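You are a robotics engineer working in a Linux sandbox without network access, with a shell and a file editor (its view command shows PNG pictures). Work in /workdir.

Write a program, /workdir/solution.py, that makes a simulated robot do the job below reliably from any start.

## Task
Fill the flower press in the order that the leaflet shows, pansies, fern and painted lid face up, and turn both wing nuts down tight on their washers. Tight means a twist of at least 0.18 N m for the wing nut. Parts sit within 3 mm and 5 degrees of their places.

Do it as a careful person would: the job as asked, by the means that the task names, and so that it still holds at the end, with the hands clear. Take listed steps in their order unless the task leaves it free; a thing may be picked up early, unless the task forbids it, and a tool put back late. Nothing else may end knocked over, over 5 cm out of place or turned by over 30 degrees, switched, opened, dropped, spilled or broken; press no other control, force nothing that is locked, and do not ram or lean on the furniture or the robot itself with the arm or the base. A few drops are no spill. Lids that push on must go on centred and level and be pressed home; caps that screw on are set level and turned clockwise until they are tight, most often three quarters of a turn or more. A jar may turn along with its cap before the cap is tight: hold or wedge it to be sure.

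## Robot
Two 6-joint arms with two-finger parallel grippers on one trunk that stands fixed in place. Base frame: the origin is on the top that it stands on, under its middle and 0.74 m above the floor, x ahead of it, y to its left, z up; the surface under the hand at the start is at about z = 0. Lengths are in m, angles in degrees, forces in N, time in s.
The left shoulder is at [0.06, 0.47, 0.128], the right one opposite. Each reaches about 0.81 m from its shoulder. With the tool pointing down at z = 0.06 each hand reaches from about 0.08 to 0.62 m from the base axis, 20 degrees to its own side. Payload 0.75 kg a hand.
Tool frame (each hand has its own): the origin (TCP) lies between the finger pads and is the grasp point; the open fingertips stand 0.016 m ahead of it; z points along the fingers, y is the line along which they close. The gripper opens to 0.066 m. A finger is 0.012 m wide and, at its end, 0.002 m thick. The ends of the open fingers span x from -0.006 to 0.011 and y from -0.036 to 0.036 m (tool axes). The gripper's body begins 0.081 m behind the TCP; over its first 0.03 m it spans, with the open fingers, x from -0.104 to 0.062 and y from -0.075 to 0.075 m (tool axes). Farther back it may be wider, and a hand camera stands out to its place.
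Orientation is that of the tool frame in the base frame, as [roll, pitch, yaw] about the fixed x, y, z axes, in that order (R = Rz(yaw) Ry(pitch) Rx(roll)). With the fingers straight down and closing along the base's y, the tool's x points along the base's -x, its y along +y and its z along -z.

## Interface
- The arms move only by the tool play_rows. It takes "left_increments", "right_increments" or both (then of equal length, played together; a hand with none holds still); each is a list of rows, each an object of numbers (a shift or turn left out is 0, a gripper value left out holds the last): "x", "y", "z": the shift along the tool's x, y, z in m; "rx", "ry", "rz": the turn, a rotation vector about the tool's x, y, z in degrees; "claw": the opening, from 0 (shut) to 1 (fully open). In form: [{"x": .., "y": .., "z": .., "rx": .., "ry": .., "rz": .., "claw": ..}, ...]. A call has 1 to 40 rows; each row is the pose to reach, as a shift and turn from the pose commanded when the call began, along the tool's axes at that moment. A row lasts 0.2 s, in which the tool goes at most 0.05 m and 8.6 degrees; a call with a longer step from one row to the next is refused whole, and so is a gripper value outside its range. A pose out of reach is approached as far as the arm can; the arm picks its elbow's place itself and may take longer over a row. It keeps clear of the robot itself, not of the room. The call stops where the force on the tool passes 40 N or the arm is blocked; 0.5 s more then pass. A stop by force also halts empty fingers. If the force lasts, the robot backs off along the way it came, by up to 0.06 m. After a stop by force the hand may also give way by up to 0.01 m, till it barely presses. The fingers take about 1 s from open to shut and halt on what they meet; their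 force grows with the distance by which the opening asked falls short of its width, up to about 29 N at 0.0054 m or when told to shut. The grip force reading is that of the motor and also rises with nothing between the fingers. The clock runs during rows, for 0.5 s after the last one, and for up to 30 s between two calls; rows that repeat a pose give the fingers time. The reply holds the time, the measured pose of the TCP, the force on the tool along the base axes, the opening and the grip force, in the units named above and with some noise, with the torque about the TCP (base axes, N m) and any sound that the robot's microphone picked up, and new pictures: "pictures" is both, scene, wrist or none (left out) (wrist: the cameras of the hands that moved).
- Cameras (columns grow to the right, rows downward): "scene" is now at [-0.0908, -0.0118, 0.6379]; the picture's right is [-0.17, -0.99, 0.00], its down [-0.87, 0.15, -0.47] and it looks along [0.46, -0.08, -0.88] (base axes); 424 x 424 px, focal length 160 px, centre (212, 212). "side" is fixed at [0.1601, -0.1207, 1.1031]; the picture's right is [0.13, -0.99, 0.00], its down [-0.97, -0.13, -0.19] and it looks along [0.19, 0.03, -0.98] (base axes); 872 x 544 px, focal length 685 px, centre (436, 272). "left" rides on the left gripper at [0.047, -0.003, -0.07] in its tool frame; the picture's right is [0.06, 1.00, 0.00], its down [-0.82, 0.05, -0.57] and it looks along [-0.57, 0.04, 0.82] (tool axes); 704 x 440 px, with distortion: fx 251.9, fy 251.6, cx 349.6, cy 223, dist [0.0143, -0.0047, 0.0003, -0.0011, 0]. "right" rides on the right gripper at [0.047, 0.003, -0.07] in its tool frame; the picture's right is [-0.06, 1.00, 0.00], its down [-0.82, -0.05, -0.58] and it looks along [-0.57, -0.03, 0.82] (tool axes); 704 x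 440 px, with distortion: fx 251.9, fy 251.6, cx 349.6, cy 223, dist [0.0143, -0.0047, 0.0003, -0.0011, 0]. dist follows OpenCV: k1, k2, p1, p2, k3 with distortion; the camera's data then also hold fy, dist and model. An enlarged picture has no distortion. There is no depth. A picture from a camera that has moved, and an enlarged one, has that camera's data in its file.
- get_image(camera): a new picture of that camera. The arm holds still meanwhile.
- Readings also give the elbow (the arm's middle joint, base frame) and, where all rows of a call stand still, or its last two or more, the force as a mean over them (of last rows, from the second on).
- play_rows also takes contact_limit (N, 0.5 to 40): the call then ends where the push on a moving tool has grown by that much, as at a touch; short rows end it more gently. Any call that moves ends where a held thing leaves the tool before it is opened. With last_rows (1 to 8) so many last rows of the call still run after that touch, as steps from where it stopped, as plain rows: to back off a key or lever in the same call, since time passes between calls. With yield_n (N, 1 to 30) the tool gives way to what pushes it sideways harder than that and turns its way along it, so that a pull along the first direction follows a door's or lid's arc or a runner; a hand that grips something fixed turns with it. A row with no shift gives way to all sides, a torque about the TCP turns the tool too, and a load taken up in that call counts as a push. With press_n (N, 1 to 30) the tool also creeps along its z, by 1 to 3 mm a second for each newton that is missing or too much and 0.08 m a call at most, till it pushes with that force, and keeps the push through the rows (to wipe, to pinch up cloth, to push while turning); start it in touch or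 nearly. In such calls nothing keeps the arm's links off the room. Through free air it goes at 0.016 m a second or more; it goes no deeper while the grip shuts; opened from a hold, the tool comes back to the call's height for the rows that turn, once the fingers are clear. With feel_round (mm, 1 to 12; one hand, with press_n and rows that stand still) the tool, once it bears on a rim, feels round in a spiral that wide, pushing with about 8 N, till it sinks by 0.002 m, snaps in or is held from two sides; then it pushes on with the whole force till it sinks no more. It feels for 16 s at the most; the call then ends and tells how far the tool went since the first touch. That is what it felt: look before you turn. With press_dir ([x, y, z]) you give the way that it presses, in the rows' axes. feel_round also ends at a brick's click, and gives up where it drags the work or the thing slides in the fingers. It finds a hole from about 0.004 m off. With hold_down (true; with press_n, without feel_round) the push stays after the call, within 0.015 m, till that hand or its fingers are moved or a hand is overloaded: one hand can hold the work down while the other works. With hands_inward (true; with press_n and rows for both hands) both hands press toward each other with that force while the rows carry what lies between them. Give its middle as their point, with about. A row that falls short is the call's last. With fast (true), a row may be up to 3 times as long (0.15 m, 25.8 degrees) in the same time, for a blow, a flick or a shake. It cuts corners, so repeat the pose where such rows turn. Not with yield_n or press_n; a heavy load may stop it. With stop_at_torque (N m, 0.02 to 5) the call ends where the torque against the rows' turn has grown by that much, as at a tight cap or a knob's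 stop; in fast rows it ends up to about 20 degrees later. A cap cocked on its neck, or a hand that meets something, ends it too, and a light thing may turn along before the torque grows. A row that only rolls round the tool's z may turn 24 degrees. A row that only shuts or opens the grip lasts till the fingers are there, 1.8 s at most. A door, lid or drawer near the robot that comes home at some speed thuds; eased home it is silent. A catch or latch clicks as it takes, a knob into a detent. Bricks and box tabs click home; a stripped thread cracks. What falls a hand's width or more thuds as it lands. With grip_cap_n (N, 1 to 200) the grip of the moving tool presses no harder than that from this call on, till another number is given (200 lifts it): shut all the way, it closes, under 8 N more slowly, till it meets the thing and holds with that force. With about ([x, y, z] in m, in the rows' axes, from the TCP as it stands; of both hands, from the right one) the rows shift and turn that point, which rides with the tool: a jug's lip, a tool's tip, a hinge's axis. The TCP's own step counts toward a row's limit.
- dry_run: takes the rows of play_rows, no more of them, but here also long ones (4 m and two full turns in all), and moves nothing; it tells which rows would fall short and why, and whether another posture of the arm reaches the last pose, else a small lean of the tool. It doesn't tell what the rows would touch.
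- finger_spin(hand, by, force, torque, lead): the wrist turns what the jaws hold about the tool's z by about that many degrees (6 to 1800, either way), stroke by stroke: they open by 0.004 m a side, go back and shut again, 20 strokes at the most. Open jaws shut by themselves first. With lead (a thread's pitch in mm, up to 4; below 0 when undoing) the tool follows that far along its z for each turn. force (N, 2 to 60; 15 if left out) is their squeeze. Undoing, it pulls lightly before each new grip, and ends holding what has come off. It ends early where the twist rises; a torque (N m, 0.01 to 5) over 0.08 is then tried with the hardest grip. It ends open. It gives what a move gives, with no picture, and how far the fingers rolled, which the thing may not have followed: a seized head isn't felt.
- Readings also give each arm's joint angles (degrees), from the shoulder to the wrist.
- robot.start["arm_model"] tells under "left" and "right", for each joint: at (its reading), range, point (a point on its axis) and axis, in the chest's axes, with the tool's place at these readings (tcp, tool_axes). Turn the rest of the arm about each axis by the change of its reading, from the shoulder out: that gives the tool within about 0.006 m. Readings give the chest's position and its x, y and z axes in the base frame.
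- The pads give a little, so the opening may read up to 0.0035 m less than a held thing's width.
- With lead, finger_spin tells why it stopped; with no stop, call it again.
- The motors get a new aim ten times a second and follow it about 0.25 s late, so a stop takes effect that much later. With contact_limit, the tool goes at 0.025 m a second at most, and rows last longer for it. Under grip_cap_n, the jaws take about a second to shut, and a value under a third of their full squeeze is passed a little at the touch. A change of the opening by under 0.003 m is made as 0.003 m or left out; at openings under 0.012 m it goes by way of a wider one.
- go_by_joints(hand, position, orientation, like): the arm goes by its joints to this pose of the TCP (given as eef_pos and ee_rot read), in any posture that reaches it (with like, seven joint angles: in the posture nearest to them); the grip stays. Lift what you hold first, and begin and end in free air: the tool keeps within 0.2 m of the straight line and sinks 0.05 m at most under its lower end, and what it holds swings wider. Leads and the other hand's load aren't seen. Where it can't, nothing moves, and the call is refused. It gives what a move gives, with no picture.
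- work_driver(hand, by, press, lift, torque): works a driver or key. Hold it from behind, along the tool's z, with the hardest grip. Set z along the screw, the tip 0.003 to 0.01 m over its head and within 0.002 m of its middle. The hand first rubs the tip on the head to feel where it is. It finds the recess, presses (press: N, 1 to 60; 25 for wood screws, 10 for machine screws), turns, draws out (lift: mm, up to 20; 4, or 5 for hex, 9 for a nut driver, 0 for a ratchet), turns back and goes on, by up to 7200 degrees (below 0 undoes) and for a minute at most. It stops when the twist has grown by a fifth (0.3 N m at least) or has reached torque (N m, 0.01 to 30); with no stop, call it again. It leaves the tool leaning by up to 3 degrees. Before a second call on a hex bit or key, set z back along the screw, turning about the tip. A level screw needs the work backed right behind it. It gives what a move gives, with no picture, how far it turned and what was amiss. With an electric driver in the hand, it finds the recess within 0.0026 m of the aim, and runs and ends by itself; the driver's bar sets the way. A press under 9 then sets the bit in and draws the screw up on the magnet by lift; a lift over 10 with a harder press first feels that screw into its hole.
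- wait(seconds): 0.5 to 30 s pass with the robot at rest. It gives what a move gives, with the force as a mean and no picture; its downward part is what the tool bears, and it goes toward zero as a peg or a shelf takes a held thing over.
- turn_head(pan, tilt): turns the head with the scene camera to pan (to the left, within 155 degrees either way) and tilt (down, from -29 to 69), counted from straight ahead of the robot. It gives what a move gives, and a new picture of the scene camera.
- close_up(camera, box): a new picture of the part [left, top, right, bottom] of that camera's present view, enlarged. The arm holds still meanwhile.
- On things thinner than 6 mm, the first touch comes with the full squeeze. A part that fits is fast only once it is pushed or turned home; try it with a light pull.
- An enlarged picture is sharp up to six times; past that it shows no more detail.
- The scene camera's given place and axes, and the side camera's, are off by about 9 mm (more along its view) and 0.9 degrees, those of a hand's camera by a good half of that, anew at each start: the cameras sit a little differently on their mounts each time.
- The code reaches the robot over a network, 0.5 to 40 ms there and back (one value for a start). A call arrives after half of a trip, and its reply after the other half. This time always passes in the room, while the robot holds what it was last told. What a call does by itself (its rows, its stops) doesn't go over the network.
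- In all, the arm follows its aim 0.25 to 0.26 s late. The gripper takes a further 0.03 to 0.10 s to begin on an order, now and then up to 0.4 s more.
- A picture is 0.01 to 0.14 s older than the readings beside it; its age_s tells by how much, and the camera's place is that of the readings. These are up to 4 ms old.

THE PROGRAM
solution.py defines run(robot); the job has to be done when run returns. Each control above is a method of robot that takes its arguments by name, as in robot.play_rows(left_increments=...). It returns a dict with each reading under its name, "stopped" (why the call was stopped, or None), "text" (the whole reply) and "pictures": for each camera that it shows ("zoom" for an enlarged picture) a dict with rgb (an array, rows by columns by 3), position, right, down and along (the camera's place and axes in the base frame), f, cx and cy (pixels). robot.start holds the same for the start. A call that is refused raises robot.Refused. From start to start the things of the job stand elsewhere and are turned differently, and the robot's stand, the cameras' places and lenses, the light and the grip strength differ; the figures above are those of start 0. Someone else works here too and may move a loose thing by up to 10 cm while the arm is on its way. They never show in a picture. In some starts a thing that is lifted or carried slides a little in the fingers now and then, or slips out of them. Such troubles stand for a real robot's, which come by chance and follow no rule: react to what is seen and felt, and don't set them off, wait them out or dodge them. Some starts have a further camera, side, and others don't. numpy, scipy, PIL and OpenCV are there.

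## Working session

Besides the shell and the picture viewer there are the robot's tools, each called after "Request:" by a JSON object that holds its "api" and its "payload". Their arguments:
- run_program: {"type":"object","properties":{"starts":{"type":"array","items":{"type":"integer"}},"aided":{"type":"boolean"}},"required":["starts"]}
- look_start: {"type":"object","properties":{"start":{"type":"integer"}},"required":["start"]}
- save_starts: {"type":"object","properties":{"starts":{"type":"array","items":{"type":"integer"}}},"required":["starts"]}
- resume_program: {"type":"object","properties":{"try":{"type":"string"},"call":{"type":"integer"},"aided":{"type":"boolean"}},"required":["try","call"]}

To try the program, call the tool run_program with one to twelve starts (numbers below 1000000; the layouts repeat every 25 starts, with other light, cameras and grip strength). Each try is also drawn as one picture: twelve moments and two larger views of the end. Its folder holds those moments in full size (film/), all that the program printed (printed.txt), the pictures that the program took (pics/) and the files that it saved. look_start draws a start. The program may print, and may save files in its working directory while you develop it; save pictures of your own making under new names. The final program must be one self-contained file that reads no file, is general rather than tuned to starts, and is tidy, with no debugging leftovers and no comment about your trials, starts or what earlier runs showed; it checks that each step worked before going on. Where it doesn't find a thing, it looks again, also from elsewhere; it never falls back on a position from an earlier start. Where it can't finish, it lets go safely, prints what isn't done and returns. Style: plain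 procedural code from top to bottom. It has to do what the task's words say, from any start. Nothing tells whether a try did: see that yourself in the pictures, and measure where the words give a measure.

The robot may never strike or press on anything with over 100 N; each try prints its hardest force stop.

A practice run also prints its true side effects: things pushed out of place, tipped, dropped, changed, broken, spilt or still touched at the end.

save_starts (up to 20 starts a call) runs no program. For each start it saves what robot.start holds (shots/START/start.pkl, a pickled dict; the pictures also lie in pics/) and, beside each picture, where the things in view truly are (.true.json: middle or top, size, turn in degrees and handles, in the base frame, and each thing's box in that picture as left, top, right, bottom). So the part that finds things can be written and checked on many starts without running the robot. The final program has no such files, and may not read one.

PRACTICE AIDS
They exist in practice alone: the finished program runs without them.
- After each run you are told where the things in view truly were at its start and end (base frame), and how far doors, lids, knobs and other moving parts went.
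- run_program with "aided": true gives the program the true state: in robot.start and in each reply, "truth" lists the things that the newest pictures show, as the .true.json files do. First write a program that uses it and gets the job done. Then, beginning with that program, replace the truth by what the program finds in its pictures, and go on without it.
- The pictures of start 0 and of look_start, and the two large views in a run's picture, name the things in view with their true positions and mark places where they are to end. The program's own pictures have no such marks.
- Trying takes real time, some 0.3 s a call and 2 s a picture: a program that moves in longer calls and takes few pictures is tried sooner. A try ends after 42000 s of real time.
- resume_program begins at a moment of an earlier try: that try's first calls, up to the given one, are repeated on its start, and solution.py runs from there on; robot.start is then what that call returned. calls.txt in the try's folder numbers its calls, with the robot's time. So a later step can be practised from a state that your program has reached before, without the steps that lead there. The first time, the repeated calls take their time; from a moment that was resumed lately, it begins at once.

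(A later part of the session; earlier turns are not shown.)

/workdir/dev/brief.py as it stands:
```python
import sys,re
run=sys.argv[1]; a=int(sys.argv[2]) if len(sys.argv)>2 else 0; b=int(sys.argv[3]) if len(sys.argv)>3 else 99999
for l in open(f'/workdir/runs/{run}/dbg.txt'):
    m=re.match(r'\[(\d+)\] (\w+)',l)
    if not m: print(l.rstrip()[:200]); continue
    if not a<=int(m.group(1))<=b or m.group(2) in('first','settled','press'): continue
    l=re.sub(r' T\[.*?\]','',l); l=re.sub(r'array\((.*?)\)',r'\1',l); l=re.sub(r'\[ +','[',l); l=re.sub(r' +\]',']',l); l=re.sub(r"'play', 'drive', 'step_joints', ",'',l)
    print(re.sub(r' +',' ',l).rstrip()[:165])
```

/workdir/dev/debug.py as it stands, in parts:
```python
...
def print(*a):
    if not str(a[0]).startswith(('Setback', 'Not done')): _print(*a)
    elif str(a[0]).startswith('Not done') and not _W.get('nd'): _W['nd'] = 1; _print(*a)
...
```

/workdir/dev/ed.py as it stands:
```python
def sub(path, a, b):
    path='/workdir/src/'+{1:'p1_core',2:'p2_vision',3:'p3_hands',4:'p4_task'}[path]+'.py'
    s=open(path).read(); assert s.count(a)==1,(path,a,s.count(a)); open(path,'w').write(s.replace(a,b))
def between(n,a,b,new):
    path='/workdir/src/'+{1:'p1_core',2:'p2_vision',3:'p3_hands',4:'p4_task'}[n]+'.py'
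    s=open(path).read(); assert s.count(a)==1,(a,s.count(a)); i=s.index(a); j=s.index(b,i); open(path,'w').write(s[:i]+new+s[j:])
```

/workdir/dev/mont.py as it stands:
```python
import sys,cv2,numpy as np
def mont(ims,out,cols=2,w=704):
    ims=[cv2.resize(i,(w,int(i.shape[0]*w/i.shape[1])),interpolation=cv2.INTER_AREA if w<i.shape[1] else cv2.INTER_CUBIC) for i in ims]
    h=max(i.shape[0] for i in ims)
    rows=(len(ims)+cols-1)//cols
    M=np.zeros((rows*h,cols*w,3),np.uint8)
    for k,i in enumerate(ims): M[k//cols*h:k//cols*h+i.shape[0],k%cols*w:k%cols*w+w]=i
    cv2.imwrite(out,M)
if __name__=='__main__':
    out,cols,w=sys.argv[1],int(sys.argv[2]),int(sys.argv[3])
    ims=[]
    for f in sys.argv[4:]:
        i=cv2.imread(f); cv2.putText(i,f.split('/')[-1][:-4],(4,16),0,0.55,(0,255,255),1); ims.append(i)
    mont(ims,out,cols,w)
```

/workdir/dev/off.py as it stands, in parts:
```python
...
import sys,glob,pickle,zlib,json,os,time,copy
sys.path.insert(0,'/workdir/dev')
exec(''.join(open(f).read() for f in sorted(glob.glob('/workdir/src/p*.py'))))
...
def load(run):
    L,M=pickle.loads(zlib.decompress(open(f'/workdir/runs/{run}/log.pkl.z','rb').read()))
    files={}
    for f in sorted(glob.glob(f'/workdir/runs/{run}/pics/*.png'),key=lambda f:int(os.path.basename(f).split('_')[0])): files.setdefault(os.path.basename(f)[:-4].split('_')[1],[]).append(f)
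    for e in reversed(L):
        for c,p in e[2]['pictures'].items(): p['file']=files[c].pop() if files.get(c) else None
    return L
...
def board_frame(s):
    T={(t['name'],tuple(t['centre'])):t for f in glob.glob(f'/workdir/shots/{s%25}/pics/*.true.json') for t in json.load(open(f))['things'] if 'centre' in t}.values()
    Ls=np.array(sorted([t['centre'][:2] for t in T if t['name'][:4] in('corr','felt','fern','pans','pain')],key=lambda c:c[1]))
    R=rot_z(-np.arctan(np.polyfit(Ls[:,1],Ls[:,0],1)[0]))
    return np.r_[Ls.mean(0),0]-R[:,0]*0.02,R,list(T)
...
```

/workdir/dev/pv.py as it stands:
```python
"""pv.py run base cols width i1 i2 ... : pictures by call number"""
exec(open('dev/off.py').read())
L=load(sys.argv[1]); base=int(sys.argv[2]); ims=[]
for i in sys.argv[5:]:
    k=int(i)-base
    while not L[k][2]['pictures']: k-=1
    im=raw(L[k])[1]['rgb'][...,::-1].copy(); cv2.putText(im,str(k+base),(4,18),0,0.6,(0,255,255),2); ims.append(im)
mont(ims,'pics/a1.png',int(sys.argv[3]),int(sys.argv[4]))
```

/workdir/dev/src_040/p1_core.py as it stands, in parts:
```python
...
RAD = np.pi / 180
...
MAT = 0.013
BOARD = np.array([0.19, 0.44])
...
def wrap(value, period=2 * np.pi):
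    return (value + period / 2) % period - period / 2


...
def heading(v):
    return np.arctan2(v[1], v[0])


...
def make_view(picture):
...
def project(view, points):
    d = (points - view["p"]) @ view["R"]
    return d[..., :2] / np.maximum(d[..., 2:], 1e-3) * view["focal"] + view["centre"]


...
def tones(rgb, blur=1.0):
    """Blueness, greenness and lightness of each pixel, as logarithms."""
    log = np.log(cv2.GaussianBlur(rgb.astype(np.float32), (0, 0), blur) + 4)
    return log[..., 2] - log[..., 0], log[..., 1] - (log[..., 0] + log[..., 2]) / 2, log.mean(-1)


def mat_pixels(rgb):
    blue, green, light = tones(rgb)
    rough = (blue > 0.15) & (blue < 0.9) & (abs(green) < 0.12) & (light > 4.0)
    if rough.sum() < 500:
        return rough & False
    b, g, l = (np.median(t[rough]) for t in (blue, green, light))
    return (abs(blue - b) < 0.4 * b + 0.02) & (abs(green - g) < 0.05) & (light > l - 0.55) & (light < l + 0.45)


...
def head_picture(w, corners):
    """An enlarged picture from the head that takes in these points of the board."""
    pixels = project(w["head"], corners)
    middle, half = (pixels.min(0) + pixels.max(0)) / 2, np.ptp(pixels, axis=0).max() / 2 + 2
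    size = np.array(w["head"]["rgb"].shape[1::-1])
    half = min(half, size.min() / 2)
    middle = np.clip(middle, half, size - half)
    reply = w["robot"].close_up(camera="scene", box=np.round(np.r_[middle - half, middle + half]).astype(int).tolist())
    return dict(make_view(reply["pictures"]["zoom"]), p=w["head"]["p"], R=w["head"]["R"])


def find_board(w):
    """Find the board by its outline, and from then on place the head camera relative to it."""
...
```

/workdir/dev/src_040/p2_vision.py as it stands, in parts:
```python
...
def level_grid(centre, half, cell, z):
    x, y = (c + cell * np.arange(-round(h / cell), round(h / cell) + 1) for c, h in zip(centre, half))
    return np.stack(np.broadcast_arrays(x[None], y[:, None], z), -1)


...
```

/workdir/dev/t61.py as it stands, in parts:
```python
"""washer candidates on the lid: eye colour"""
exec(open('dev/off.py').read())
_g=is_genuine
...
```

```bash
cd /workdir; for s in 20 23 26 28 31 34 40 25; do echo "== $s"; grep -a "SETBACK\|STOPPED\|SOUND" runs/040_start$s/dbg.txt | grep -v "torque grew" | cut -c1-200; done
```

```text
== 20
[320] STOPPED ['play', 'drive', 'step_joints', 'move', 'travel'] stopped in row 3 (left hand): the held thing left the tool; the commanded pose is now the 
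[320] SETBACK the left arm was stopped: stopped in row 3 (left hand): the held thing left the tool; the commanded pose is now the measured one
[333] SETBACK the fern is not seen in its place on the press
== 23
[347] SETBACK the felt is not seen in its place on the press
[387] SETBACK no camera shows the felt
[424] SETBACK no camera shows the felt
[461] SETBACK no camera shows the felt
[498] SETBACK no camera shows the felt
[535] SETBACK no camera shows the felt
[572] SETBACK no camera shows the felt
[609] SETBACK no camera shows the felt
[646] SETBACK no camera shows the felt
[683] SETBACK no camera shows the felt
[720] SETBACK no camera shows the felt
[756] SETBACK no camera shows the felt
== 26
[6] SETBACK the head camera does not show the project board
[12] SETBACK the head camera does not show the project board
[18] SETBACK the head camera does not show the project board
[24] SETBACK the head camera does not show the project board
[30] SETBACK the head camera does not show the project board
[36] SETBACK the head camera does not show the project board
[42] SETBACK the head camera does not show the project board
[48] SETBACK the head camera does not show the project board
[54] SETBACK the head camera does not show the project board
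[60] SETBACK the head camera does not show the project board
[66] SETBACK the head camera does not show the project board
[72] SETBACK the head camera does not show the project board
== 28
[383] SETBACK the hand's camera does not show the card where it was seen before
== 31
[339] SETBACK the fern does not go onto the studs
[412] SETBACK the fern does not go onto the studs
[483] SETBACK the fern does not go onto the studs
[555] SETBACK the fern does not go onto the studs
[633] SETBACK the fern does not go onto the studs
[705] SETBACK the fern does not go onto the studs
[783] SETBACK the fern does not go onto the studs
== 34
[60] STOPPED ['play', 'drive', 'step_joints', 'dip', 'take'] stopped in row 6 (right hand): the force on the tool passed its limit at 40 N (the reading
[60] SETBACK the right arm was stopped: stopped in row 6 (right hand): the force on the tool passed its limit at 40 N (the readings are from after the stop); the commanded pose is now the measured one
[84] STOPPED ['play', 'drive', 'step_joints', 'dip', 'take'] stopped in row 7 (right hand): the force on the tool passed its limit at 40 N (the reading
[84] SETBACK the right arm was stopped: stopped in row 7 (right hand): the force on the tool passed its limit at 40 N (the readings are from after the stop); the commanded pose is now the measured one
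== 40
[89] STOPPED ['play', 'drive', 'step_joints', 'rise', 'shift_part'] stopped in row 4 (right hand): the held thing left the tool; the commanded pose is now the
[89] SETBACK the right arm was stopped: stopped in row 4 (right hand): the held thing left the tool; the commanded pose is now the measured one
== 25
[234] STOPPED ['play', 'drive', 'step_joints', 'rise', 'lift_clear'] stopped in row 7 (right hand): the held thing left the tool; the commanded pose is now the
[234] SETBACK the right arm was stopped: stopped in row 7 (right hand): the held thing left the tool; the commanded pose is now the measured one
[247] SETBACK the felt is not seen in its place on the press
```

```bash
cd /workdir && python3 dev/pv.py 040_start26 0 2 600 6 5 && grep -a "^\[34[0-9]\]\|^\[33[5-9]\]" runs/040_start23/dbg.txt | cut -c1-220; cp pics/a1.png pics/a2.png; python3 dev/pv.py 040_start23 0 2 700 347 349
```

```text
[336] first 0.99
[336] hold 0.99 moved 0.2 [-31.6   0.1  14.7] z [0.5 0.1] at [-144.1   40.3  103. ] tilt [0.  0.2] | [-144.3   39.9  108. ] y89 t1
[337] settled 1 [-0.5 -0. ] [ 0.1  0.  -0.1]
[337] over l p[-144.1   72.2  107.7] yaw-90.8 z[ 0.3 -0.2] gap53.2 gf11.9 F[ 1.8 -1.3  1.1] T[0.26, 0.15, -0.02] [-144.4   40.6   93.1] -90.8
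[338] dipped l p[-143.8   72.5   93. ] yaw-90.8 z[-0.1  1.4] gap53.2 gf12.3 F[-2.7  9.3 -0.3] T[-0.22, -0.08, -0.02] [-144.2   41.3   77.6] -90.8
[340] first 0.95
[340] hold 0.95 moved 0.2 [-31.8   0.   14.7] z [ 0.5 -0. ] at [-144.3   40.9   77.6] tilt [ 0.1 -0.8] | [-145.2   41.    82. ] y89 t1
[341] slid l p[-143.7   73.3   64.6] yaw-90.7 z[-0.   0.7] gap53.2 gf12.8 F[ 0.5 -0.8  2.3] T[0.2, 0.14, -0.01] [-144.1   41.8   49.5] -90.7
[347] seated felt 0.86 0.96 [-0.5  0.7 -2. ] [-0.  0.] | [-145.2   42.    52. ] y89 t0
[347] SETBACK the felt is not seen in its place on the press
```

View /workdir/pics/a2.png

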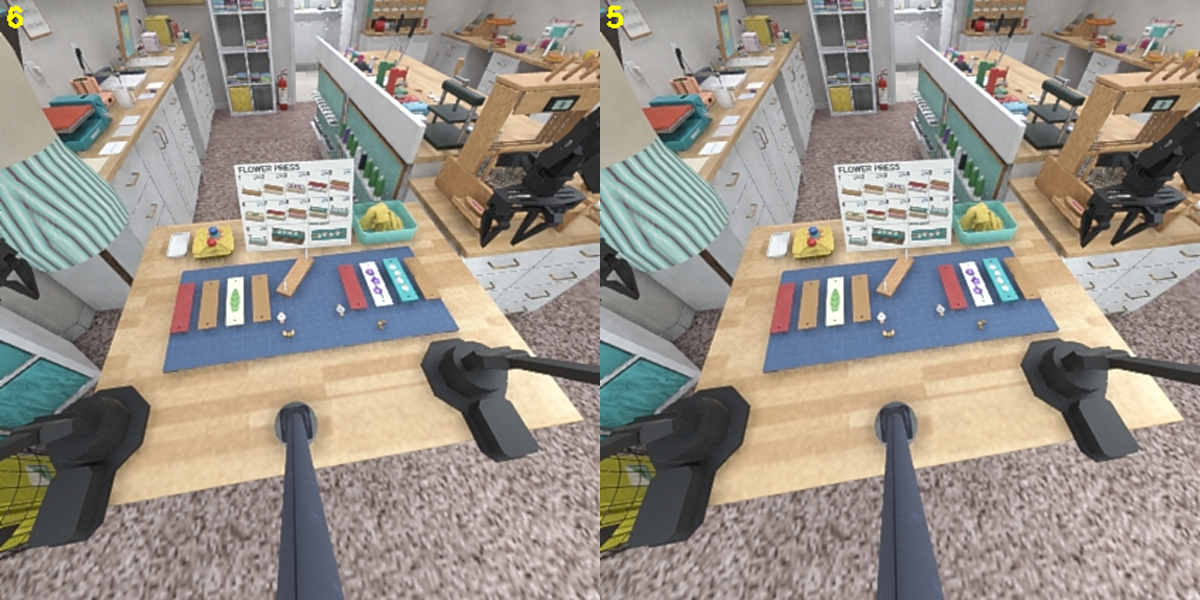

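View /workdir/pics/a1.png

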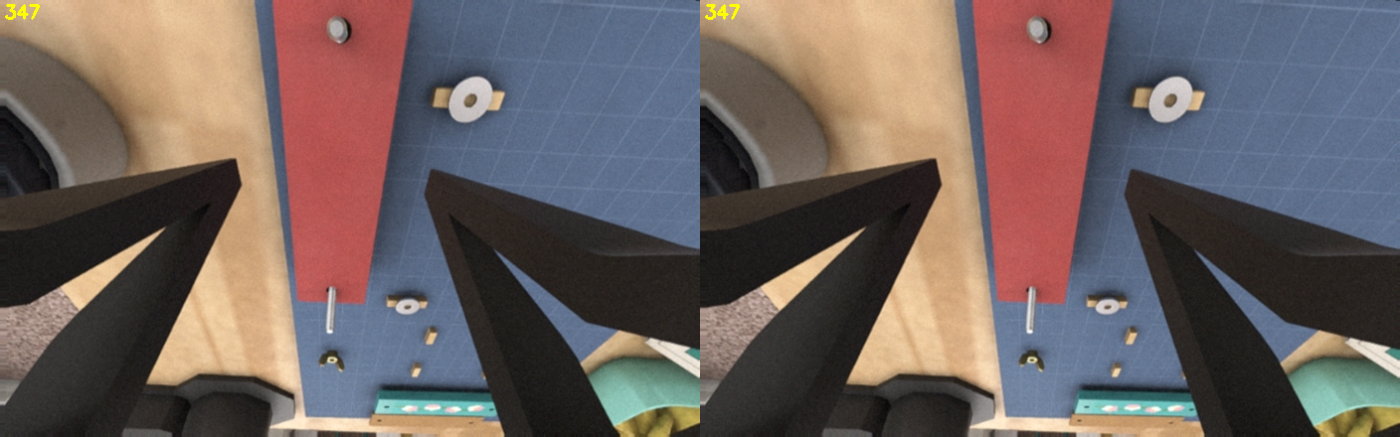

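```bash
cd /workdir && cat > dev/t62.py <<'E'
import re,glob,numpy as np,collections
D=collections.defaultdict(list)
for f in sorted(glob.glob('runs/0[34]*/dbg.txt')):
    for l in open(f):
        m=re.match(r'\[(\d+)\] seated (\w+) ([\d.]+) ([-\d.]+) \[([^\]]*)\] \[([^\]]*)\]',l)
        if m: D[m[2]].append((f[5:16],int(m[1]),float(m[3]),float(m[4]),*map(float,m[5].split()),*map(float,m[6].split())))
np.set_printoptions(precision=2,suppress=True,linewidth=200)
for k,v in D.items():
    a=np.array([x[2:] for x in v]); good=a[:,0]+a[:,1]>0.9
    print(k,len(a),good.sum(),'min',a[good].min(0),'max',a[good].max(0),'zsd',a[good,4].std().round(2), 'bad max',(a[~good,0]+a[~good,1]).max() if (~good).any() else None)
E
python3 dev/t62.py
cat > dev/t63.py <<'E'
exec(open('dev/off.py').read())
L=load('040_start26')
class Rb:
    def turn_head(s,**k): return s.rep(5)
    def close_up(s,**k): return s.rep(6)
    def rep(s,i):
        r=copy.deepcopy(L[i][2])
        for c,p in r['pictures'].items(): p['rgb']=cv2.imread(p['file'])[...,::-1]
        return r
print([(e[0],e[1] if e[0]=='close_up' else '') for e in L[4:8]])
v=make_view(Rb().rep(5)['pictures']['scene']); m=mat_pixels(v['rgb'])
im=v['rgb'][...,::-1].copy(); im2=im.copy(); im2[m]=(0,0,255)
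v2=make_view(Rb().rep(6)['pictures']['zoom']); print(v2['rgb'].shape)
cv2.imwrite('pics/a1.png',np.hstack([im,im2]))
E
python3 dev/t63.py
```

```text
card 68 68 min [ 0.79  0.93 -1.5  -1.6  -1.5  -0.6  -0.2 ] max [0.95 0.98 1.5  1.5  1.   0.6  0.5 ] zsd 0.54 bad max None
pansies 23 23 min [ 0.88  0.87 -1.3  -2.1  -0.5  -0.4  -0.2 ] max [0.94 0.89 1.5  1.1  1.4  0.3  0.2 ] zsd 0.49 bad max None
felt 50 46 min [ 0.77  0.95 -1.3  -1.4  -2.   -0.5  -0.6 ] max [0.94 0.97 1.8  1.7  1.6  0.7  0.5 ] zsd 0.7 bad max 0.03
fern 24 23 min [ 0.89  0.95 -1.   -1.7  -1.7  -0.4  -0.1 ] max [0.96 0.97 1.   1.7  1.3  0.1  0.2 ] zsd 0.64 bad max 0.06
lid 22 22 min [ 0.87  0.82 -1.9  -1.3  -1.8  -0.5  -0.3 ] max [ 0.96  0.9   1.1   2.    0.8   0.8  -0.  ] zsd 0.64 bad max None
washer 86 78 min [ 0.86  0.85 -1.6  -2.   -1.    0.    0.  ] max [1.   0.96 1.3  1.8  0.2  0.   0.  ] zsd 0.21 bad max 0.33
nut 191 184 min [ 0.74  0.53 -2.   -1.5  -0.7  -0.2  -0.1 ] max [1.   0.83 2.9  2.4  6.8  0.1  0.2 ] zsd 2.55 bad max 0.31
[('go_by_joints', ''), ('turn_head', ''), ('close_up', {'camera': 'scene', 'box': [0, 0, 424, 424]}), ('play_rows', '')]
(424, 424, 3)
```

View /workdir/pics/a1.png

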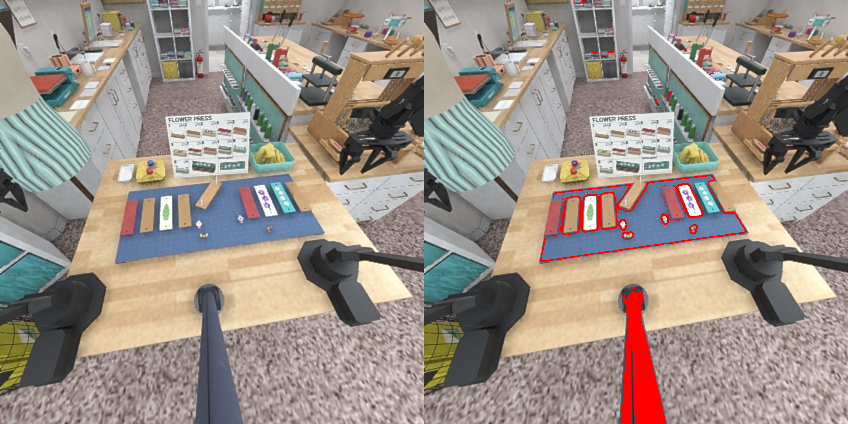

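Request:
{"api": "save_starts", "payload": {"starts": [26,100,101,102,103,104,105,106,107,108,109,110,111,112,113,114,115,116,117,118]}}

```text
shots/26: start.pkl, pics/000_scene.true.json, pics/000_right.true.json, pics/000_left.true.json, pics/000_side.true.json
shots/100: start.pkl, pics/000_scene.true.json, pics/000_right.true.json, pics/000_left.true.json, pics/000_side.true.json
shots/101: start.pkl, pics/000_scene.true.json, pics/000_right.true.json, pics/000_left.true.json, pics/000_side.true.json
shots/102: start.pkl, pics/000_scene.true.json, pics/000_right.true.json, pics/000_left.true.json, pics/000_side.true.json
shots/103: start.pkl, pics/000_scene.true.json, pics/000_right.true.json, pics/000_left.true.json, pics/000_side.true.json
shots/104: start.pkl, pics/000_scene.true.json, pics/000_right.true.json, pics/000_left.true.json, pics/000_side.true.json
shots/105: start.pkl, pics/000_scene.true.json, pics/000_right.true.json, pics/000_left.true.json, pics/000_side.true.json
shots/106: start.pkl, pics/000_scene.true.json, pics/000_right.true.json, pics/000_left.true.json, pics/000_side.true.json
shots/107: start.pkl, pics/000_scene.true.json, pics/000_right.true.json, pics/000_left.true.json, pics/000_side.true.json
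shots/108: start.pkl, pics/000_scene.true.json, pics/000_right.true.json, pics/000_left.true.json, pics/000_side.true.json
shots/109: start.pkl, pics/000_scene.true.json, pics/000_right.true.json, pics/000_left.true.json, pics/000_side.true.json
shots/110: start.pkl, pics/000_scene.true.json, pics/000_right.true.json, pics/000_left.true.json, pics/000_side.true.json
shots/111: start.pkl, pics/000_scene.true.json, pics/000_right.true.json, pics/000_left.true.json, pics/000_side.true.json
shots/112: start.pkl, pics/000_scene.true.json, pics/000_right.true.json, pics/000_left.true.json, pics/000_side.true.json
shots/113: start.pkl, pics/000_scene.true.json, pics/000_right.true.json, pics/000_left.true.json, pics/000_side.true.json
shots/114: start.pkl, pics/000_scene.true.json, pics/000_right.true.json, pics/000_left.true.json, pics/000_side.true.json
shots/115: start.pkl, pics/000_scene.true.json, pics/000_right.true.json, pics/000_left.true.json, pics/000_side.true.json
shots/116: start.pkl, pics/000_scene.true.json, pics/000_right.true.json, pics/000_left.true.json, pics/000_side.true.json
shots/117: start.pkl, pics/000_scene.true.json, pics/000_right.true.json, pics/000_left.true.json, pics/000_side.true.json
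shots/118: start.pkl, pics/000_scene.true.json, pics/000_right.true.json, pics/000_left.true.json, pics/000_side.true.json
```

```bash
cd /workdir && ls shots | wc -l; ls shots/100 shots/100/pics; python3 -c "
import json;d=json.load(open('shots/100/pics/000_scene.true.json'));print([t for t in d['things'] if 'board' in t['name']])"
```

```text
45
shots/100:
pics
start.pkl

shots/100/pics:
000_left.json
000_left.png
000_left.true.json
000_right.json
000_right.png
000_right.true.json
000_scene.json
000_scene.png
000_scene.true.json
000_side.json
000_side.png
000_side.true.json
[{'name': 'flower press project board', 'centre': [0.378, -0.141, 0.011], 'size': [0.88, 0.38, 0.021], 'yaw': -90.0, 'tilt': 0, 'foot_top_z': [0.0, 0.021], 'box': [99, 204, 334, 315]}]
```

Request:
{"api": "save_starts", "payload": {"starts": [119,120,121,122,123,124,125,126,127,128,129,130,131,132,133,134,135,136,137,138]}}

```text
shots/119: start.pkl, pics/000_scene.true.json, pics/000_right.true.json, pics/000_left.true.json, pics/000_side.true.json
shots/120: start.pkl, pics/000_scene.true.json, pics/000_right.true.json, pics/000_left.true.json, pics/000_side.true.json
shots/121: start.pkl, pics/000_scene.true.json, pics/000_right.true.json, pics/000_left.true.json, pics/000_side.true.json
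shots/122: start.pkl, pics/000_scene.true.json, pics/000_right.true.json, pics/000_left.true.json, pics/000_side.true.json
shots/123: start.pkl, pics/000_scene.true.json, pics/000_right.true.json, pics/000_left.true.json, pics/000_side.true.json
shots/124: start.pkl, pics/000_scene.true.json, pics/000_right.true.json, pics/000_left.true.json, pics/000_side.true.json
shots/125: start.pkl, pics/000_scene.true.json, pics/000_right.true.json, pics/000_left.true.json, pics/000_side.true.json
shots/126: start.pkl, pics/000_scene.true.json, pics/000_right.true.json, pics/000_left.true.json, pics/000_side.true.json
shots/127: start.pkl, pics/000_scene.true.json, pics/000_right.true.json, pics/000_left.true.json, pics/000_side.true.json
shots/128: start.pkl, pics/000_scene.true.json, pics/000_right.true.json, pics/000_left.true.json, pics/000_side.true.json
shots/129: start.pkl, pics/000_scene.true.json, pics/000_right.true.json, pics/000_left.true.json, pics/000_side.true.json
shots/130: start.pkl, pics/000_scene.true.json, pics/000_right.true.json, pics/000_left.true.json, pics/000_side.true.json
shots/131: start.pkl, pics/000_scene.true.json, pics/000_right.true.json, pics/000_left.true.json, pics/000_side.true.json
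shots/132: start.pkl, pics/000_scene.true.json, pics/000_right.true.json, pics/000_left.true.json, pics/000_side.true.json
shots/133: start.pkl, pics/000_scene.true.json, pics/000_right.true.json, pics/000_left.true.json, pics/000_side.true.json
shots/134: start.pkl, pics/000_scene.true.json, pics/000_right.true.json, pics/000_left.true.json, pics/000_side.true.json
shots/135: start.pkl, pics/000_scene.true.json, pics/000_right.true.json, pics/000_left.true.json, pics/000_side.true.json
shots/136: start.pkl, pics/000_scene.true.json, pics/000_right.true.json, pics/000_left.true.json, pics/000_side.true.json
shots/137: start.pkl, pics/000_scene.true.json, pics/000_right.true.json, pics/000_left.true.json, pics/000_side.true.json
shots/138: start.pkl, pics/000_scene.true.json, pics/000_right.true.json, pics/000_left.true.json, pics/000_side.true.json
```

Request:
{"api": "save_starts", "payload": {"starts": [139,140,141,142,143,144,145,146,147,148,149,150,151,152,153,154,155,156,157,158]}}

```text
shots/139: start.pkl, pics/000_scene.true.json, pics/000_right.true.json, pics/000_left.true.json, pics/000_side.true.json
shots/140: start.pkl, pics/000_scene.true.json, pics/000_right.true.json, pics/000_left.true.json, pics/000_side.true.json
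shots/141: start.pkl, pics/000_scene.true.json, pics/000_right.true.json, pics/000_left.true.json, pics/000_side.true.json
shots/142: start.pkl, pics/000_scene.true.json, pics/000_right.true.json, pics/000_left.true.json, pics/000_side.true.json
shots/143: start.pkl, pics/000_scene.true.json, pics/000_right.true.json, pics/000_left.true.json, pics/000_side.true.json
shots/144: start.pkl, pics/000_scene.true.json, pics/000_right.true.json, pics/000_left.true.json, pics/000_side.true.json
shots/145: start.pkl, pics/000_scene.true.json, pics/000_right.true.json, pics/000_left.true.json, pics/000_side.true.json
shots/146: start.pkl, pics/000_scene.true.json, pics/000_right.true.json, pics/000_left.true.json, pics/000_side.true.json
shots/147: start.pkl, pics/000_scene.true.json, pics/000_right.true.json, pics/000_left.true.json, pics/000_side.true.json
shots/148: start.pkl, pics/000_scene.true.json, pics/000_right.true.json, pics/000_left.true.json, pics/000_side.true.json
shots/149: start.pkl, pics/000_scene.true.json, pics/000_right.true.json, pics/000_left.true.json, pics/000_side.true.json
shots/150: start.pkl, pics/000_scene.true.json, pics/000_right.true.json, pics/000_left.true.json, pics/000_side.true.json
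shots/151: start.pkl, pics/000_scene.true.json, pics/000_right.true.json, pics/000_left.true.json, pics/000_side.true.json
shots/152: start.pkl, pics/000_scene.true.json, pics/000_right.true.json, pics/000_left.true.json, pics/000_side.true.json
shots/153: start.pkl, pics/000_scene.true.json, pics/000_right.true.json, pics/000_left.true.json, pics/000_side.true.json
shots/154: start.pkl, pics/000_scene.true.json, pics/000_right.true.json, pics/000_left.true.json, pics/000_side.true.json
shots/155: start.pkl, pics/000_scene.true.json, pics/000_right.true.json, pics/000_left.true.json, pics/000_side.true.json
shots/156: start.pkl, pics/000_scene.true.json, pics/000_right.true.json, pics/000_left.true.json, pics/000_side.true.json
shots/157: start.pkl, pics/000_scene.true.json, pics/000_right.true.json, pics/000_left.true.json, pics/000_side.true.json
shots/158: start.pkl, pics/000_scene.true.json, pics/000_right.true.json, pics/000_left.true.json, pics/000_side.true.json
```

Request:
{"api": "save_starts", "payload": {"starts": [159,160,161,162,163,164,165,166,167,168,169,170,171,172,173,174,175,176,177,178]}}

```text
shots/159: start.pkl, pics/000_scene.true.json, pics/000_right.true.json, pics/000_left.true.json, pics/000_side.true.json
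shots/160: start.pkl, pics/000_scene.true.json, pics/000_right.true.json, pics/000_left.true.json, pics/000_side.true.json
shots/161: start.pkl, pics/000_scene.true.json, pics/000_right.true.json, pics/000_left.true.json, pics/000_side.true.json
shots/162: start.pkl, pics/000_scene.true.json, pics/000_right.true.json, pics/000_left.true.json, pics/000_side.true.json
shots/163: start.pkl, pics/000_scene.true.json, pics/000_right.true.json, pics/000_left.true.json, pics/000_side.true.json
shots/164: start.pkl, pics/000_scene.true.json, pics/000_right.true.json, pics/000_left.true.json, pics/000_side.true.json
shots/165: start.pkl, pics/000_scene.true.json, pics/000_right.true.json, pics/000_left.true.json, pics/000_side.true.json
shots/166: start.pkl, pics/000_scene.true.json, pics/000_right.true.json, pics/000_left.true.json, pics/000_side.true.json
shots/167: start.pkl, pics/000_scene.true.json, pics/000_right.true.json, pics/000_left.true.json, pics/000_side.true.json
shots/168: start.pkl, pics/000_scene.true.json, pics/000_right.true.json, pics/000_left.true.json, pics/000_side.true.json
shots/169: start.pkl, pics/000_scene.true.json, pics/000_right.true.json, pics/000_left.true.json, pics/000_side.true.json
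shots/170: start.pkl, pics/000_scene.true.json, pics/000_right.true.json, pics/000_left.true.json, pics/000_side.true.json
shots/171: start.pkl, pics/000_scene.true.json, pics/000_right.true.json, pics/000_left.true.json, pics/000_side.true.json
shots/172: start.pkl, pics/000_scene.true.json, pics/000_right.true.json, pics/000_left.true.json, pics/000_side.true.json
shots/173: start.pkl, pics/000_scene.true.json, pics/000_right.true.json, pics/000_left.true.json, pics/000_side.true.json
shots/174: start.pkl, pics/000_scene.true.json, pics/000_right.true.json, pics/000_left.true.json, pics/000_side.true.json
shots/175: start.pkl, pics/000_scene.true.json, pics/000_right.true.json, pics/000_left.true.json, pics/000_side.true.json
shots/176: start.pkl, pics/000_scene.true.json, pics/000_right.true.json, pics/000_left.true.json, pics/000_side.true.json
shots/177: start.pkl, pics/000_scene.true.json, pics/000_right.true.json, pics/000_left.true.json, pics/000_side.true.json
shots/178: start.pkl, pics/000_scene.true.json, pics/000_right.true.json, pics/000_left.true.json, pics/000_side.true.json
```

```bash
cd /workdir && cat > dev/t64.py <<'E'
"""true mat colour per start and camera, and what mat_pixels makes of it"""
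exec(open('dev/off.py').read())
np.set_printoptions(precision=2,suppress=True,linewidth=200)
rows={}
for s in sorted(map(int,os.listdir('shots'))):
    st=pickle.load(open(f'shots/{s}/start.pkl','rb')); o,R,T=board_frame(s)
    for c in ('scene','left','right'):
        v=make_view(st['pictures'][c]); g=level_grid((0,0),BOARD-0.03,0.006,MAT).reshape(-1,3)@R.T+o
        px=project(v,g); ok=(px>5).all(1)&(px<np.array(v['rgb'].shape[1::-1])-5).all(1)
        px=np.round(px[ok]).astype(int); t=np.array([x[px[:,1],px[:,0]] for x in tones(v['rgb'])]).T
        sel=(t[:,0]>0.2)&(abs(t[:,1])<0.15)&(t[:,2]>3.5)
        if sel.sum()<300: continue
        m=mat_pixels(v['rgb'])[px[sel,1],px[sel,0]].mean()
        rows.setdefault(c,[]).append(np.r_[s,np.median(t[sel],0),m])
for c,r in rows.items():
    r=np.array(r); print(c,len(r),'min',r.min(0)[1:],'max',r.max(0)[1:],'mean',r.mean(0)[1:],'sd',r.std(0)[1:]); print(r[r[:,4]<0.85]); print(r[r[:,1]>0.85])
E
python3 dev/t64.py
```

```text
scene 105 min [ 0.31 -0.05  4.47  0.12] max [ 0.53 -0.01  5.01  0.98] mean [ 0.42 -0.02  4.75  0.93] sd [0.05 0.01 0.08 0.11]
[[ 26.     0.48  -0.02   4.83   0.3 ]
 [163.     0.49  -0.01   4.73   0.4 ]
 [173.     0.52  -0.02   4.69   0.12]]
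[]
left 105 min [ 0.3  -0.06  4.43  0.92] max [0.51 0.01 5.08 0.99] mean [ 0.42 -0.02  4.74  0.97] sd [0.05 0.01 0.11 0.01]
[]
[]
right 105 min [ 0.25 -0.05  4.51  0.88] max [0.57 0.02 4.96 0.98] mean [ 0.42 -0.02  4.73  0.94] sd [0.06 0.01 0.09 0.02]
[]
[]
```

```bash
cd /workdir && cat > /tmp/e.py <<'E'
import sys; sys.path.insert(0,'/workdir/dev')
from ed import *
sub(1,'''        return rough & False
''','''        return rough & False
    rough &= blue > 0.7 * np.percentile(blue[rough], 90)
''')
E
python3 /tmp/e.py; python3 dev/t64.py
cat > dev/t65.py <<'E'
"""find_board on the start pictures (zoom made by resizing)"""
exec(open('dev/off.py').read())
np.set_printoptions(precision=1,suppress=True,linewidth=200)
def take_readings(w,r): return r
E=[]
for s in sorted(map(int,os.listdir('shots'))):
    st=pickle.load(open(f'shots/{s}/start.pkl','rb')); o,R,T=board_frame(s); pic=st['pictures']['scene']
    class Rb:
        def turn_head(s,**k): return dict(pictures=dict(scene=pic))
        def close_up(s,camera,box):
            k=424/(box[2]-box[0]); rgb=cv2.resize(pic['rgb'][box[1]:box[3],box[0]:box[2]],(424,424),interpolation=cv2.INTER_CUBIC)
            return dict(pictures=dict(zoom=dict(pic,rgb=rgb,f=pic['f']*k,cx=(pic['cx']-box[0])*k,cy=(pic['cy']-box[1])*k)))
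    w=dict(robot=Rb())
    try:
        find_board(w); E.append(np.r_[s,(w['board'][0]-o)[:2]*1000,wrap(heading(w['board'][1][:,0])-heading(R[:,0]))/RAD])
    except Setback as e: print(s,e)
E=np.array(E); print(len(E),E.std(0),abs(E).max(0))
E
python3 dev/t65.py
```

```text
scene 105 min [ 0.31 -0.05  4.47  0.89] max [ 0.53 -0.01  5.01  0.98] mean [ 0.42 -0.02  4.75  0.94] sd [0.05 0.01 0.08 0.02]
[]
[]
left 105 min [ 0.3  -0.06  4.43  0.92] max [0.51 0.01 5.08 0.99] mean [ 0.42 -0.02  4.74  0.97] sd [0.05 0.01 0.11 0.01]
[]
[]
right 105 min [ 0.25 -0.05  4.51  0.88] max [0.57 0.02 4.96 0.98] mean [ 0.42 -0.02  4.73  0.94] sd [0.06 0.01 0.09 0.02]
[]
[]
105 [58.2 11.4 10.4  0.6] [178.   30.6  29.8   1.9]
```

```bash
cd /workdir && python3 dev/brief.py 040_start31 265 415 | cut -c1-200 | head -70; python3 dev/brief.py 040_start34 40 130 | cut -c1-200
```

```text
[268] gripped l p[-11.7 324.4 34.7] yaw0.0 z[-0. 0.2] gap53.2 gf13.0 F[-0.1 -0.9 -0.6] miss [-0.1 0.2 -0.3] merit 0.0
[272] hold 0.99 moved 0.7 [-32.2 -0.2 14.1] z [0.1 -0.2] at [-98.9 131. 104.1] tilt [-0.4 -0.2] | [-98.9 131.1 107.] y89 t0
[272] body 0.96 [-145.2 109.9 13.] 90.0 | [-145.1 109.6 50.] y90 t0
[272] studs 0.73 [-144.9 110.4 13.] 89.9
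[275] hold 0.99 moved 0.1 [-32.2 -0.1 14.1] z [0.1 -0.2] at [-145.4 109.6 103.4] tilt [-0.1 -0.1] | [-146.1 109.6 106.] y90 t1
[277] over l p[-144.4 142.4 107.7] yaw-89.9 z[-0.2 -0.4] gap53.2 gf13.1 F[-2.4 7.5 -3.1] [-144.5 110.1 93.8] -90.2
[278] dipped l p[-144. 143.2 91.9] yaw-89.9 z[-0.6 1.5] gap53.2 gf13.4 F[-3. 12.2 -1.] [-144.2 111.4 76.9] -90.2
[280] hold 0.87 moved 0.3 [-32.2 -0.2 14.2] z [0.2 -0.1] at [-144.2 111.1 77.1] tilt [0.5 -1.3] | [-144.1 110.5 80.] y89 t2
[281] slid l p[-144. 143.4 57.6] yaw-89.7 z[-0.2 0.4] gap53.2 gf12.8 F[0.4 -1.9 5.9] [-144.1 111.3 43.2] -90.1
[286] seated card 0.88 0.97 [1.5 0.6 -0.2] [-0.1 -0.1] | [-144.1 110.5 44.] y90 t0
[287] MARK next: put on layer 5 (fern) t=525 cpu=58
[292] located fern [('0.97', [21. , 239.3])]
[297] closer fern 0.98 [20.2 240. 23.] tilt 0 roll 0 | [20.1 240. 23.] y-180 t0
[302] closer fern 0.98 [20.1 240.2 23.] tilt 0 roll 0 | [20.1 240. 23.] y-180 t0
[305] gripped l p[52.7 239. 33.8] yaw179.9 z[-0.5 0.2] gap53.2 gf13.3 F[3.2 -3.7 1.6] miss [0.6 -1.1 -1.2] merit 0.0
[309] hold 0.99 moved 1.7 [-32.8 -0.4 13.6] z [-0.4 -0.3] at [-97.9 128.9 103.5] tilt [-0.6 0.1] | [-97.9 129.1 106.] y-91 t0
[309] body 0.84 [-143.5 110. 13.] 90.0 | [-145.1 109.6 50.] y90 t0
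[309] studs 0.78 [-142.7 112.6 13.] 89.0
[312] hold 0.99 moved 0.1 [-32.8 -0.3 13.7] z [-0.4 -0.3] at [-141.8 113.5 103.3] tilt [-0.1 -0.2] | [-142.1 113.5 106.] y-91 t0
[313] over l p[-142.4 145.2 106.5] yaw-90.4 z[-0.2 -1.2] gap53.2 gf13.4 F[1.1 1.2 -1.] [-143. 112.1 93.6] 88.9
[314] dipped l p[-142.4 144.1 98.3] yaw-90.2 z[-0.3 -0.7] gap53.2 gf12.9 F[-0.6 1.6 7.5] [-142.9 111.2 85.] 89.0
[316] hold 0.99 moved 3.7 [-32.7 -0.3 14.6] z [-2. -0.5] at [-142.8 111.2 83.6] tilt [-0.2 -1.4] | [-143.1 110.5 87.] y-91 t2
[320] hold 0.99 moved 0.7 [-32.7 -0.4 14.7] z [-2.3 -0.3] at [-94.2 131.7 104.1] tilt [0.3 -0.3] | [-93.9 131.1 107.] y-91 t1
[320] body 0.94 [-143.2 110.2 13.] 90.1 | [-145.1 110.6 50.] y90 t0
[320] studs 0.77 [-142.7 112.9 13.] 89.0
[323] hold 1.00 moved 0.1 [-32.7 -0.3 14.7] z [-2.3 -0.2] at [-141.7 113.7 105.8] tilt [-0.1 0.4] | [-142.1 113.5 109.] y-91 t0
[324] over l p[-142.1 146. 106.] yaw-90.4 z[-0.1 -3.2] gap53.2 gf13.4 F[2.6 -6. 1.] [-142.6 112.5 93.2] 88.9
[325] dipped l p[-141.8 146.6 99.2] yaw-90.3 z[-0.2 -2.5] gap53.2 gf13.6 F[-1.2 4.9 9.5] [-142.3 113.3 85.9] 89.0
[327] hold 0.98 moved 0.3 [-32.7 -0.3 14.8] z [-2.5 -0.3] at [-142.4 113.1 85.9] tilt [-0.1 0.2] | [-143.1 112.5 89.] y-92 t0
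[331] hold 0.99 moved 0.1 [-32.7 -0.3 14.7] z [-2.5 -0.1] at [-96.2 134.1 105.3] tilt [0.4 -0.] | [-95.9 134.1 108.] y-91 t1
[331] body 0.93 [-143.5 110.1 13.] 90.1 | [-145.1 109.6 50.] y90 t0
[331] studs 0.80 [-142.9 113. 13.] 88.9
[334] hold 1.00 moved 0.1 [-32.7 -0.3 14.7] z [-2.5 -0.1] at [-143.4 111.6 105.5] tilt [0.1 0.] | [-144.1 111.5 109.] y-92 t0
[336] over l p[-142.1 146.1 106.6] yaw-90.4 z[0. -3.3] gap53.2 gf13.0 F[1.1 -2. -1.6] [-142.6 112.7 93.8] 88.9
[337] dipped l p[-141.7 147.1 99.2] yaw-90.4 z[-0. -2.3] gap53.2 gf13.1 F[-3.1 9.4 6.7] [-142.2 113.8 85.8] 88.9
[339] hold 0.98 moved 0.7 [-32.7 -0.3 14.6] z [-2.2 -0.3] at [-142.2 113.7 86.] tilt [-0.3 0.1] | [-143.1 113.5 89.] y-92 t0
[339] SETBACK the fern does not go onto the studs
[348] down l p[52.3 241.1 34.8] yaw-179.4 z[-3. 0.4] gap53.2 gf12.8 F[-3.5 3.8 0.3]
[359] located fern [('0.96', [19.1, 240.4])]
[364] closer fern 0.98 [18.3 241.1 23.] tilt 0 roll 0 | [18.1 241. 23.] y179 t0
[369] closer fern 0.98 [18.2 241.2 23.] tilt 0 roll 0 | [18.1 241. 23.] y179 t0
[373] gripped l p[50.8 240. 33.5] yaw179.9 z[-0.8 0.5] gap53.2 gf13.9 F[2.1 -2.6 -0.3] miss [0.6 -1.2 -1.5] merit 0.0
[377] hold 0.97 moved 1.5 [-32.8 -0.2 13.2] z [-0.7 -0.5] at [-95.4 131.6 106.1] tilt [-0.6 0.4] | [-95.9 131.1 109.] y-92 t1
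[377] body 0.94 [-143.5 110.3 13.] 90.1 | [-145.1 109.6 50.] y90 t0
[377] studs 0.81 [-142.8 113. 13.] 88.9
[380] hold 0.98 moved 0.2 [-32.8 -0.2 13.2] z [-0.7 -0.7] at [-144.4 114.4 105.4] tilt [-0.2 -0.2] | [-145.1 114.6 108.] y-91 t0
[383] over l p[-142. 145.3 107.3] yaw-90.4 z[-0. -1.8] gap53.2 gf13.2 F[-0.4 0.4 -1.8] [-142.4 112. 95.1] 89.0
[384] dipped l p[-142.4 146.3 98.5] yaw-90.4 z[-0.5 -0.6] gap53.2 gf13.7 F[-3.8 11.6 6.7] [-142.9 113.4 85.6] 89.0
[386] hold 0.96 moved 0.8 [-32.8 -0.2 13.] z [-0.4 -0.9] at [-143. 113.2 85.8] tilt [-0.4 0.1] | [-143.1 112.5 89.] y-91 t0
[390] hold 1.00 moved 0.1 [-32.9 -0.3 13.] z [-0.4 -0.9] at [-96.7 133.5 105.5] tilt [0.3 -0.1] | [-96.9 133.1 108.] y-92 t1
[390] body 0.94 [-143.4 110.2 13.] 90.0 | [-145.1 109.6 50.] y90 t0
[390] studs 0.84 [-142.8 113. 13.] 88.9
[393] hold 1.00 moved 0.1 [-32.8 -0.2 13.] z [-0.4 -1.] at [-141.4 111.3 105.7] tilt [-0.2 0.] | [-142.1 111.5 108.] y-92 t0
[397] over l p[-142.1 145.7 106.5] yaw-90.3 z[-0.5 -0.9] gap53.2 gf12.8 F[1.4 -1.9 0.1] [-142.5 112.6 94.] 89.1
[398] dipped l p[-141.8 145.4 98.7] yaw-90.1 z[-0.6 -0.2] gap53.2 gf13.1 F[-1.1 7.4 7.6] [-142.3 112.5 85.8] 89.2
[400] hold 0.98 moved 0.9 [-32.9 -0.3 12.8] z [-0.1 -1.2] at [-142.2 112.4 86.] tilt [-0.6 0.2] | [-143.1 112.5 89.] y-91 t0
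[404] hold 1.00 moved 0.2 [-32.9 -0.3 12.7] z [-0.1 -1.] at [-96.5 134.2 103.5] tilt [0.5 -0.5] | [-96.9 134.1 106.] y-92 t1
[404] body 0.91 [-143.7 110.3 13.] 89.8 | [-145.1 109.6 50.] y90 t0
[404] studs 0.82 [-142.8 113. 13.] 88.9
[407] hold 1.00 moved 0.1 [-32.9 -0.2 12.8] z [-0.1 -1.] at [-143.4 112.1 103.4] tilt [0. -0.2] | [-144.1 111.5 106.] y-92 t0
[409] over l p[-142.3 145.3 104.2] yaw-90.5 z[-0.5 -0.9] gap53.2 gf13.3 F[2.6 -8.6 -0.2] [-142.9 112.3 92.] 88.9
[410] dipped l p[-141.4 147.2 98.6] yaw-90.5 z[-0.5 -0.] gap53.2 gf13.1 F[-2.3 8. 5.1] [-142. 114.4 85.8] 88.9
[412] hold 1.00 moved 0.6 [-32.8 -0.2 12.6] z [0.1 -1.1] at [-142. 114.2 86.] tilt [-0.5 0.2] | [-142.1 113.5 89.] y-92 t0
[412] SETBACK the fern does not go onto the studs
[44] nuts [('0.88', [-150.1, -72.1], 90), ('0.84', [-118. , -333.7], 90)]
[49] closer nut 0.87 [-117.7 -330.2 19.8] tilt 90 roll -1 | [-117.1 -330.3 20.] y-58 t90
[54] closer nut 0.94 [-117.7 -330. 19.9] tilt 90 roll 2 | [-117.1 -330.3 20.] y-58 t90
[60] STOPPED ['dip', 'take'] stopped in row 6 (right hand): the force on the tool passed its limit at 40 N (the reading
[60] SETBACK the right arm was stopped: stopped in row 6 (right hand): the force on the tool passed its limit at 40 N (the readings are from after the stop); the com
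[71] nuts [('0.88', [-152. , -73.8], 90), ('0.77', [-116.7, -334.1], 90)]
[76] closer nut 0.89 [-116.1 -331.2 19.8] tilt 90 roll -18 | [-116.1 -331.3 20.] y-58 t90
[81] closer nut 0.90 [-116.2 -331.1 19.8] tilt 90 roll -18 | [-116.1 -331.3 20.] y-58 t90
[84] STOPPED ['dip', 'take'] stopped in row 7 (right hand): the force on the tool passed its limit at 40 N (the reading
[84] SETBACK the right arm was stopped: stopped in row 7 (right hand): the force on the tool passed its limit at 40 N (the readings are from after the stop); the com
[95] nuts [('0.89', [-151.6, -73.4], 90), ('0.79', [-116.3, -334.1], 90)]
[100] closer nut 0.88 [-115.3 -330.9 19.8] tilt 90 roll -18 | [-115.1 -331.4 20.] y-58 t90
[105] closer nut 0.91 [-115.4 -330.8 19.8] tilt 90 roll -17 | [-115.1 -331.4 20.] y-58 t90
[109] gripped r p[-133.1 -323.4 29.4] yaw-174.7 z[18. 1.7] gap8.8 gf13.5 F[0.9 -0.2 1.2] miss [0.8 0.3 0.6] merit 0.0
[112] hold 0.85 moved 7.9 [20.1 4.2 18.8] z [-48.4 26.7] at [-108. -325.7 48.9] tilt [-48.2 -31.] | [-115.1 -331.4 50.] y-59 t91
[116] down r p[-119.8 -185.9 42.4] yaw44.0 z[14.3 42.6] gap8.8 gf13.4 F[-2.2 -2. 0.6]
[119] MARK next: put on layer 1 (card) t=243 cpu=31
[124] nuts [('0.89', [-152.1, -73.8], 90), ('0.73', [-130.6, -185.2], 0)]
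[128] closer nut 0.81 [-150.2 -70.9 19.9] tilt 90 roll 19 | [-150.9 -70.9 20.] y37 t90
```

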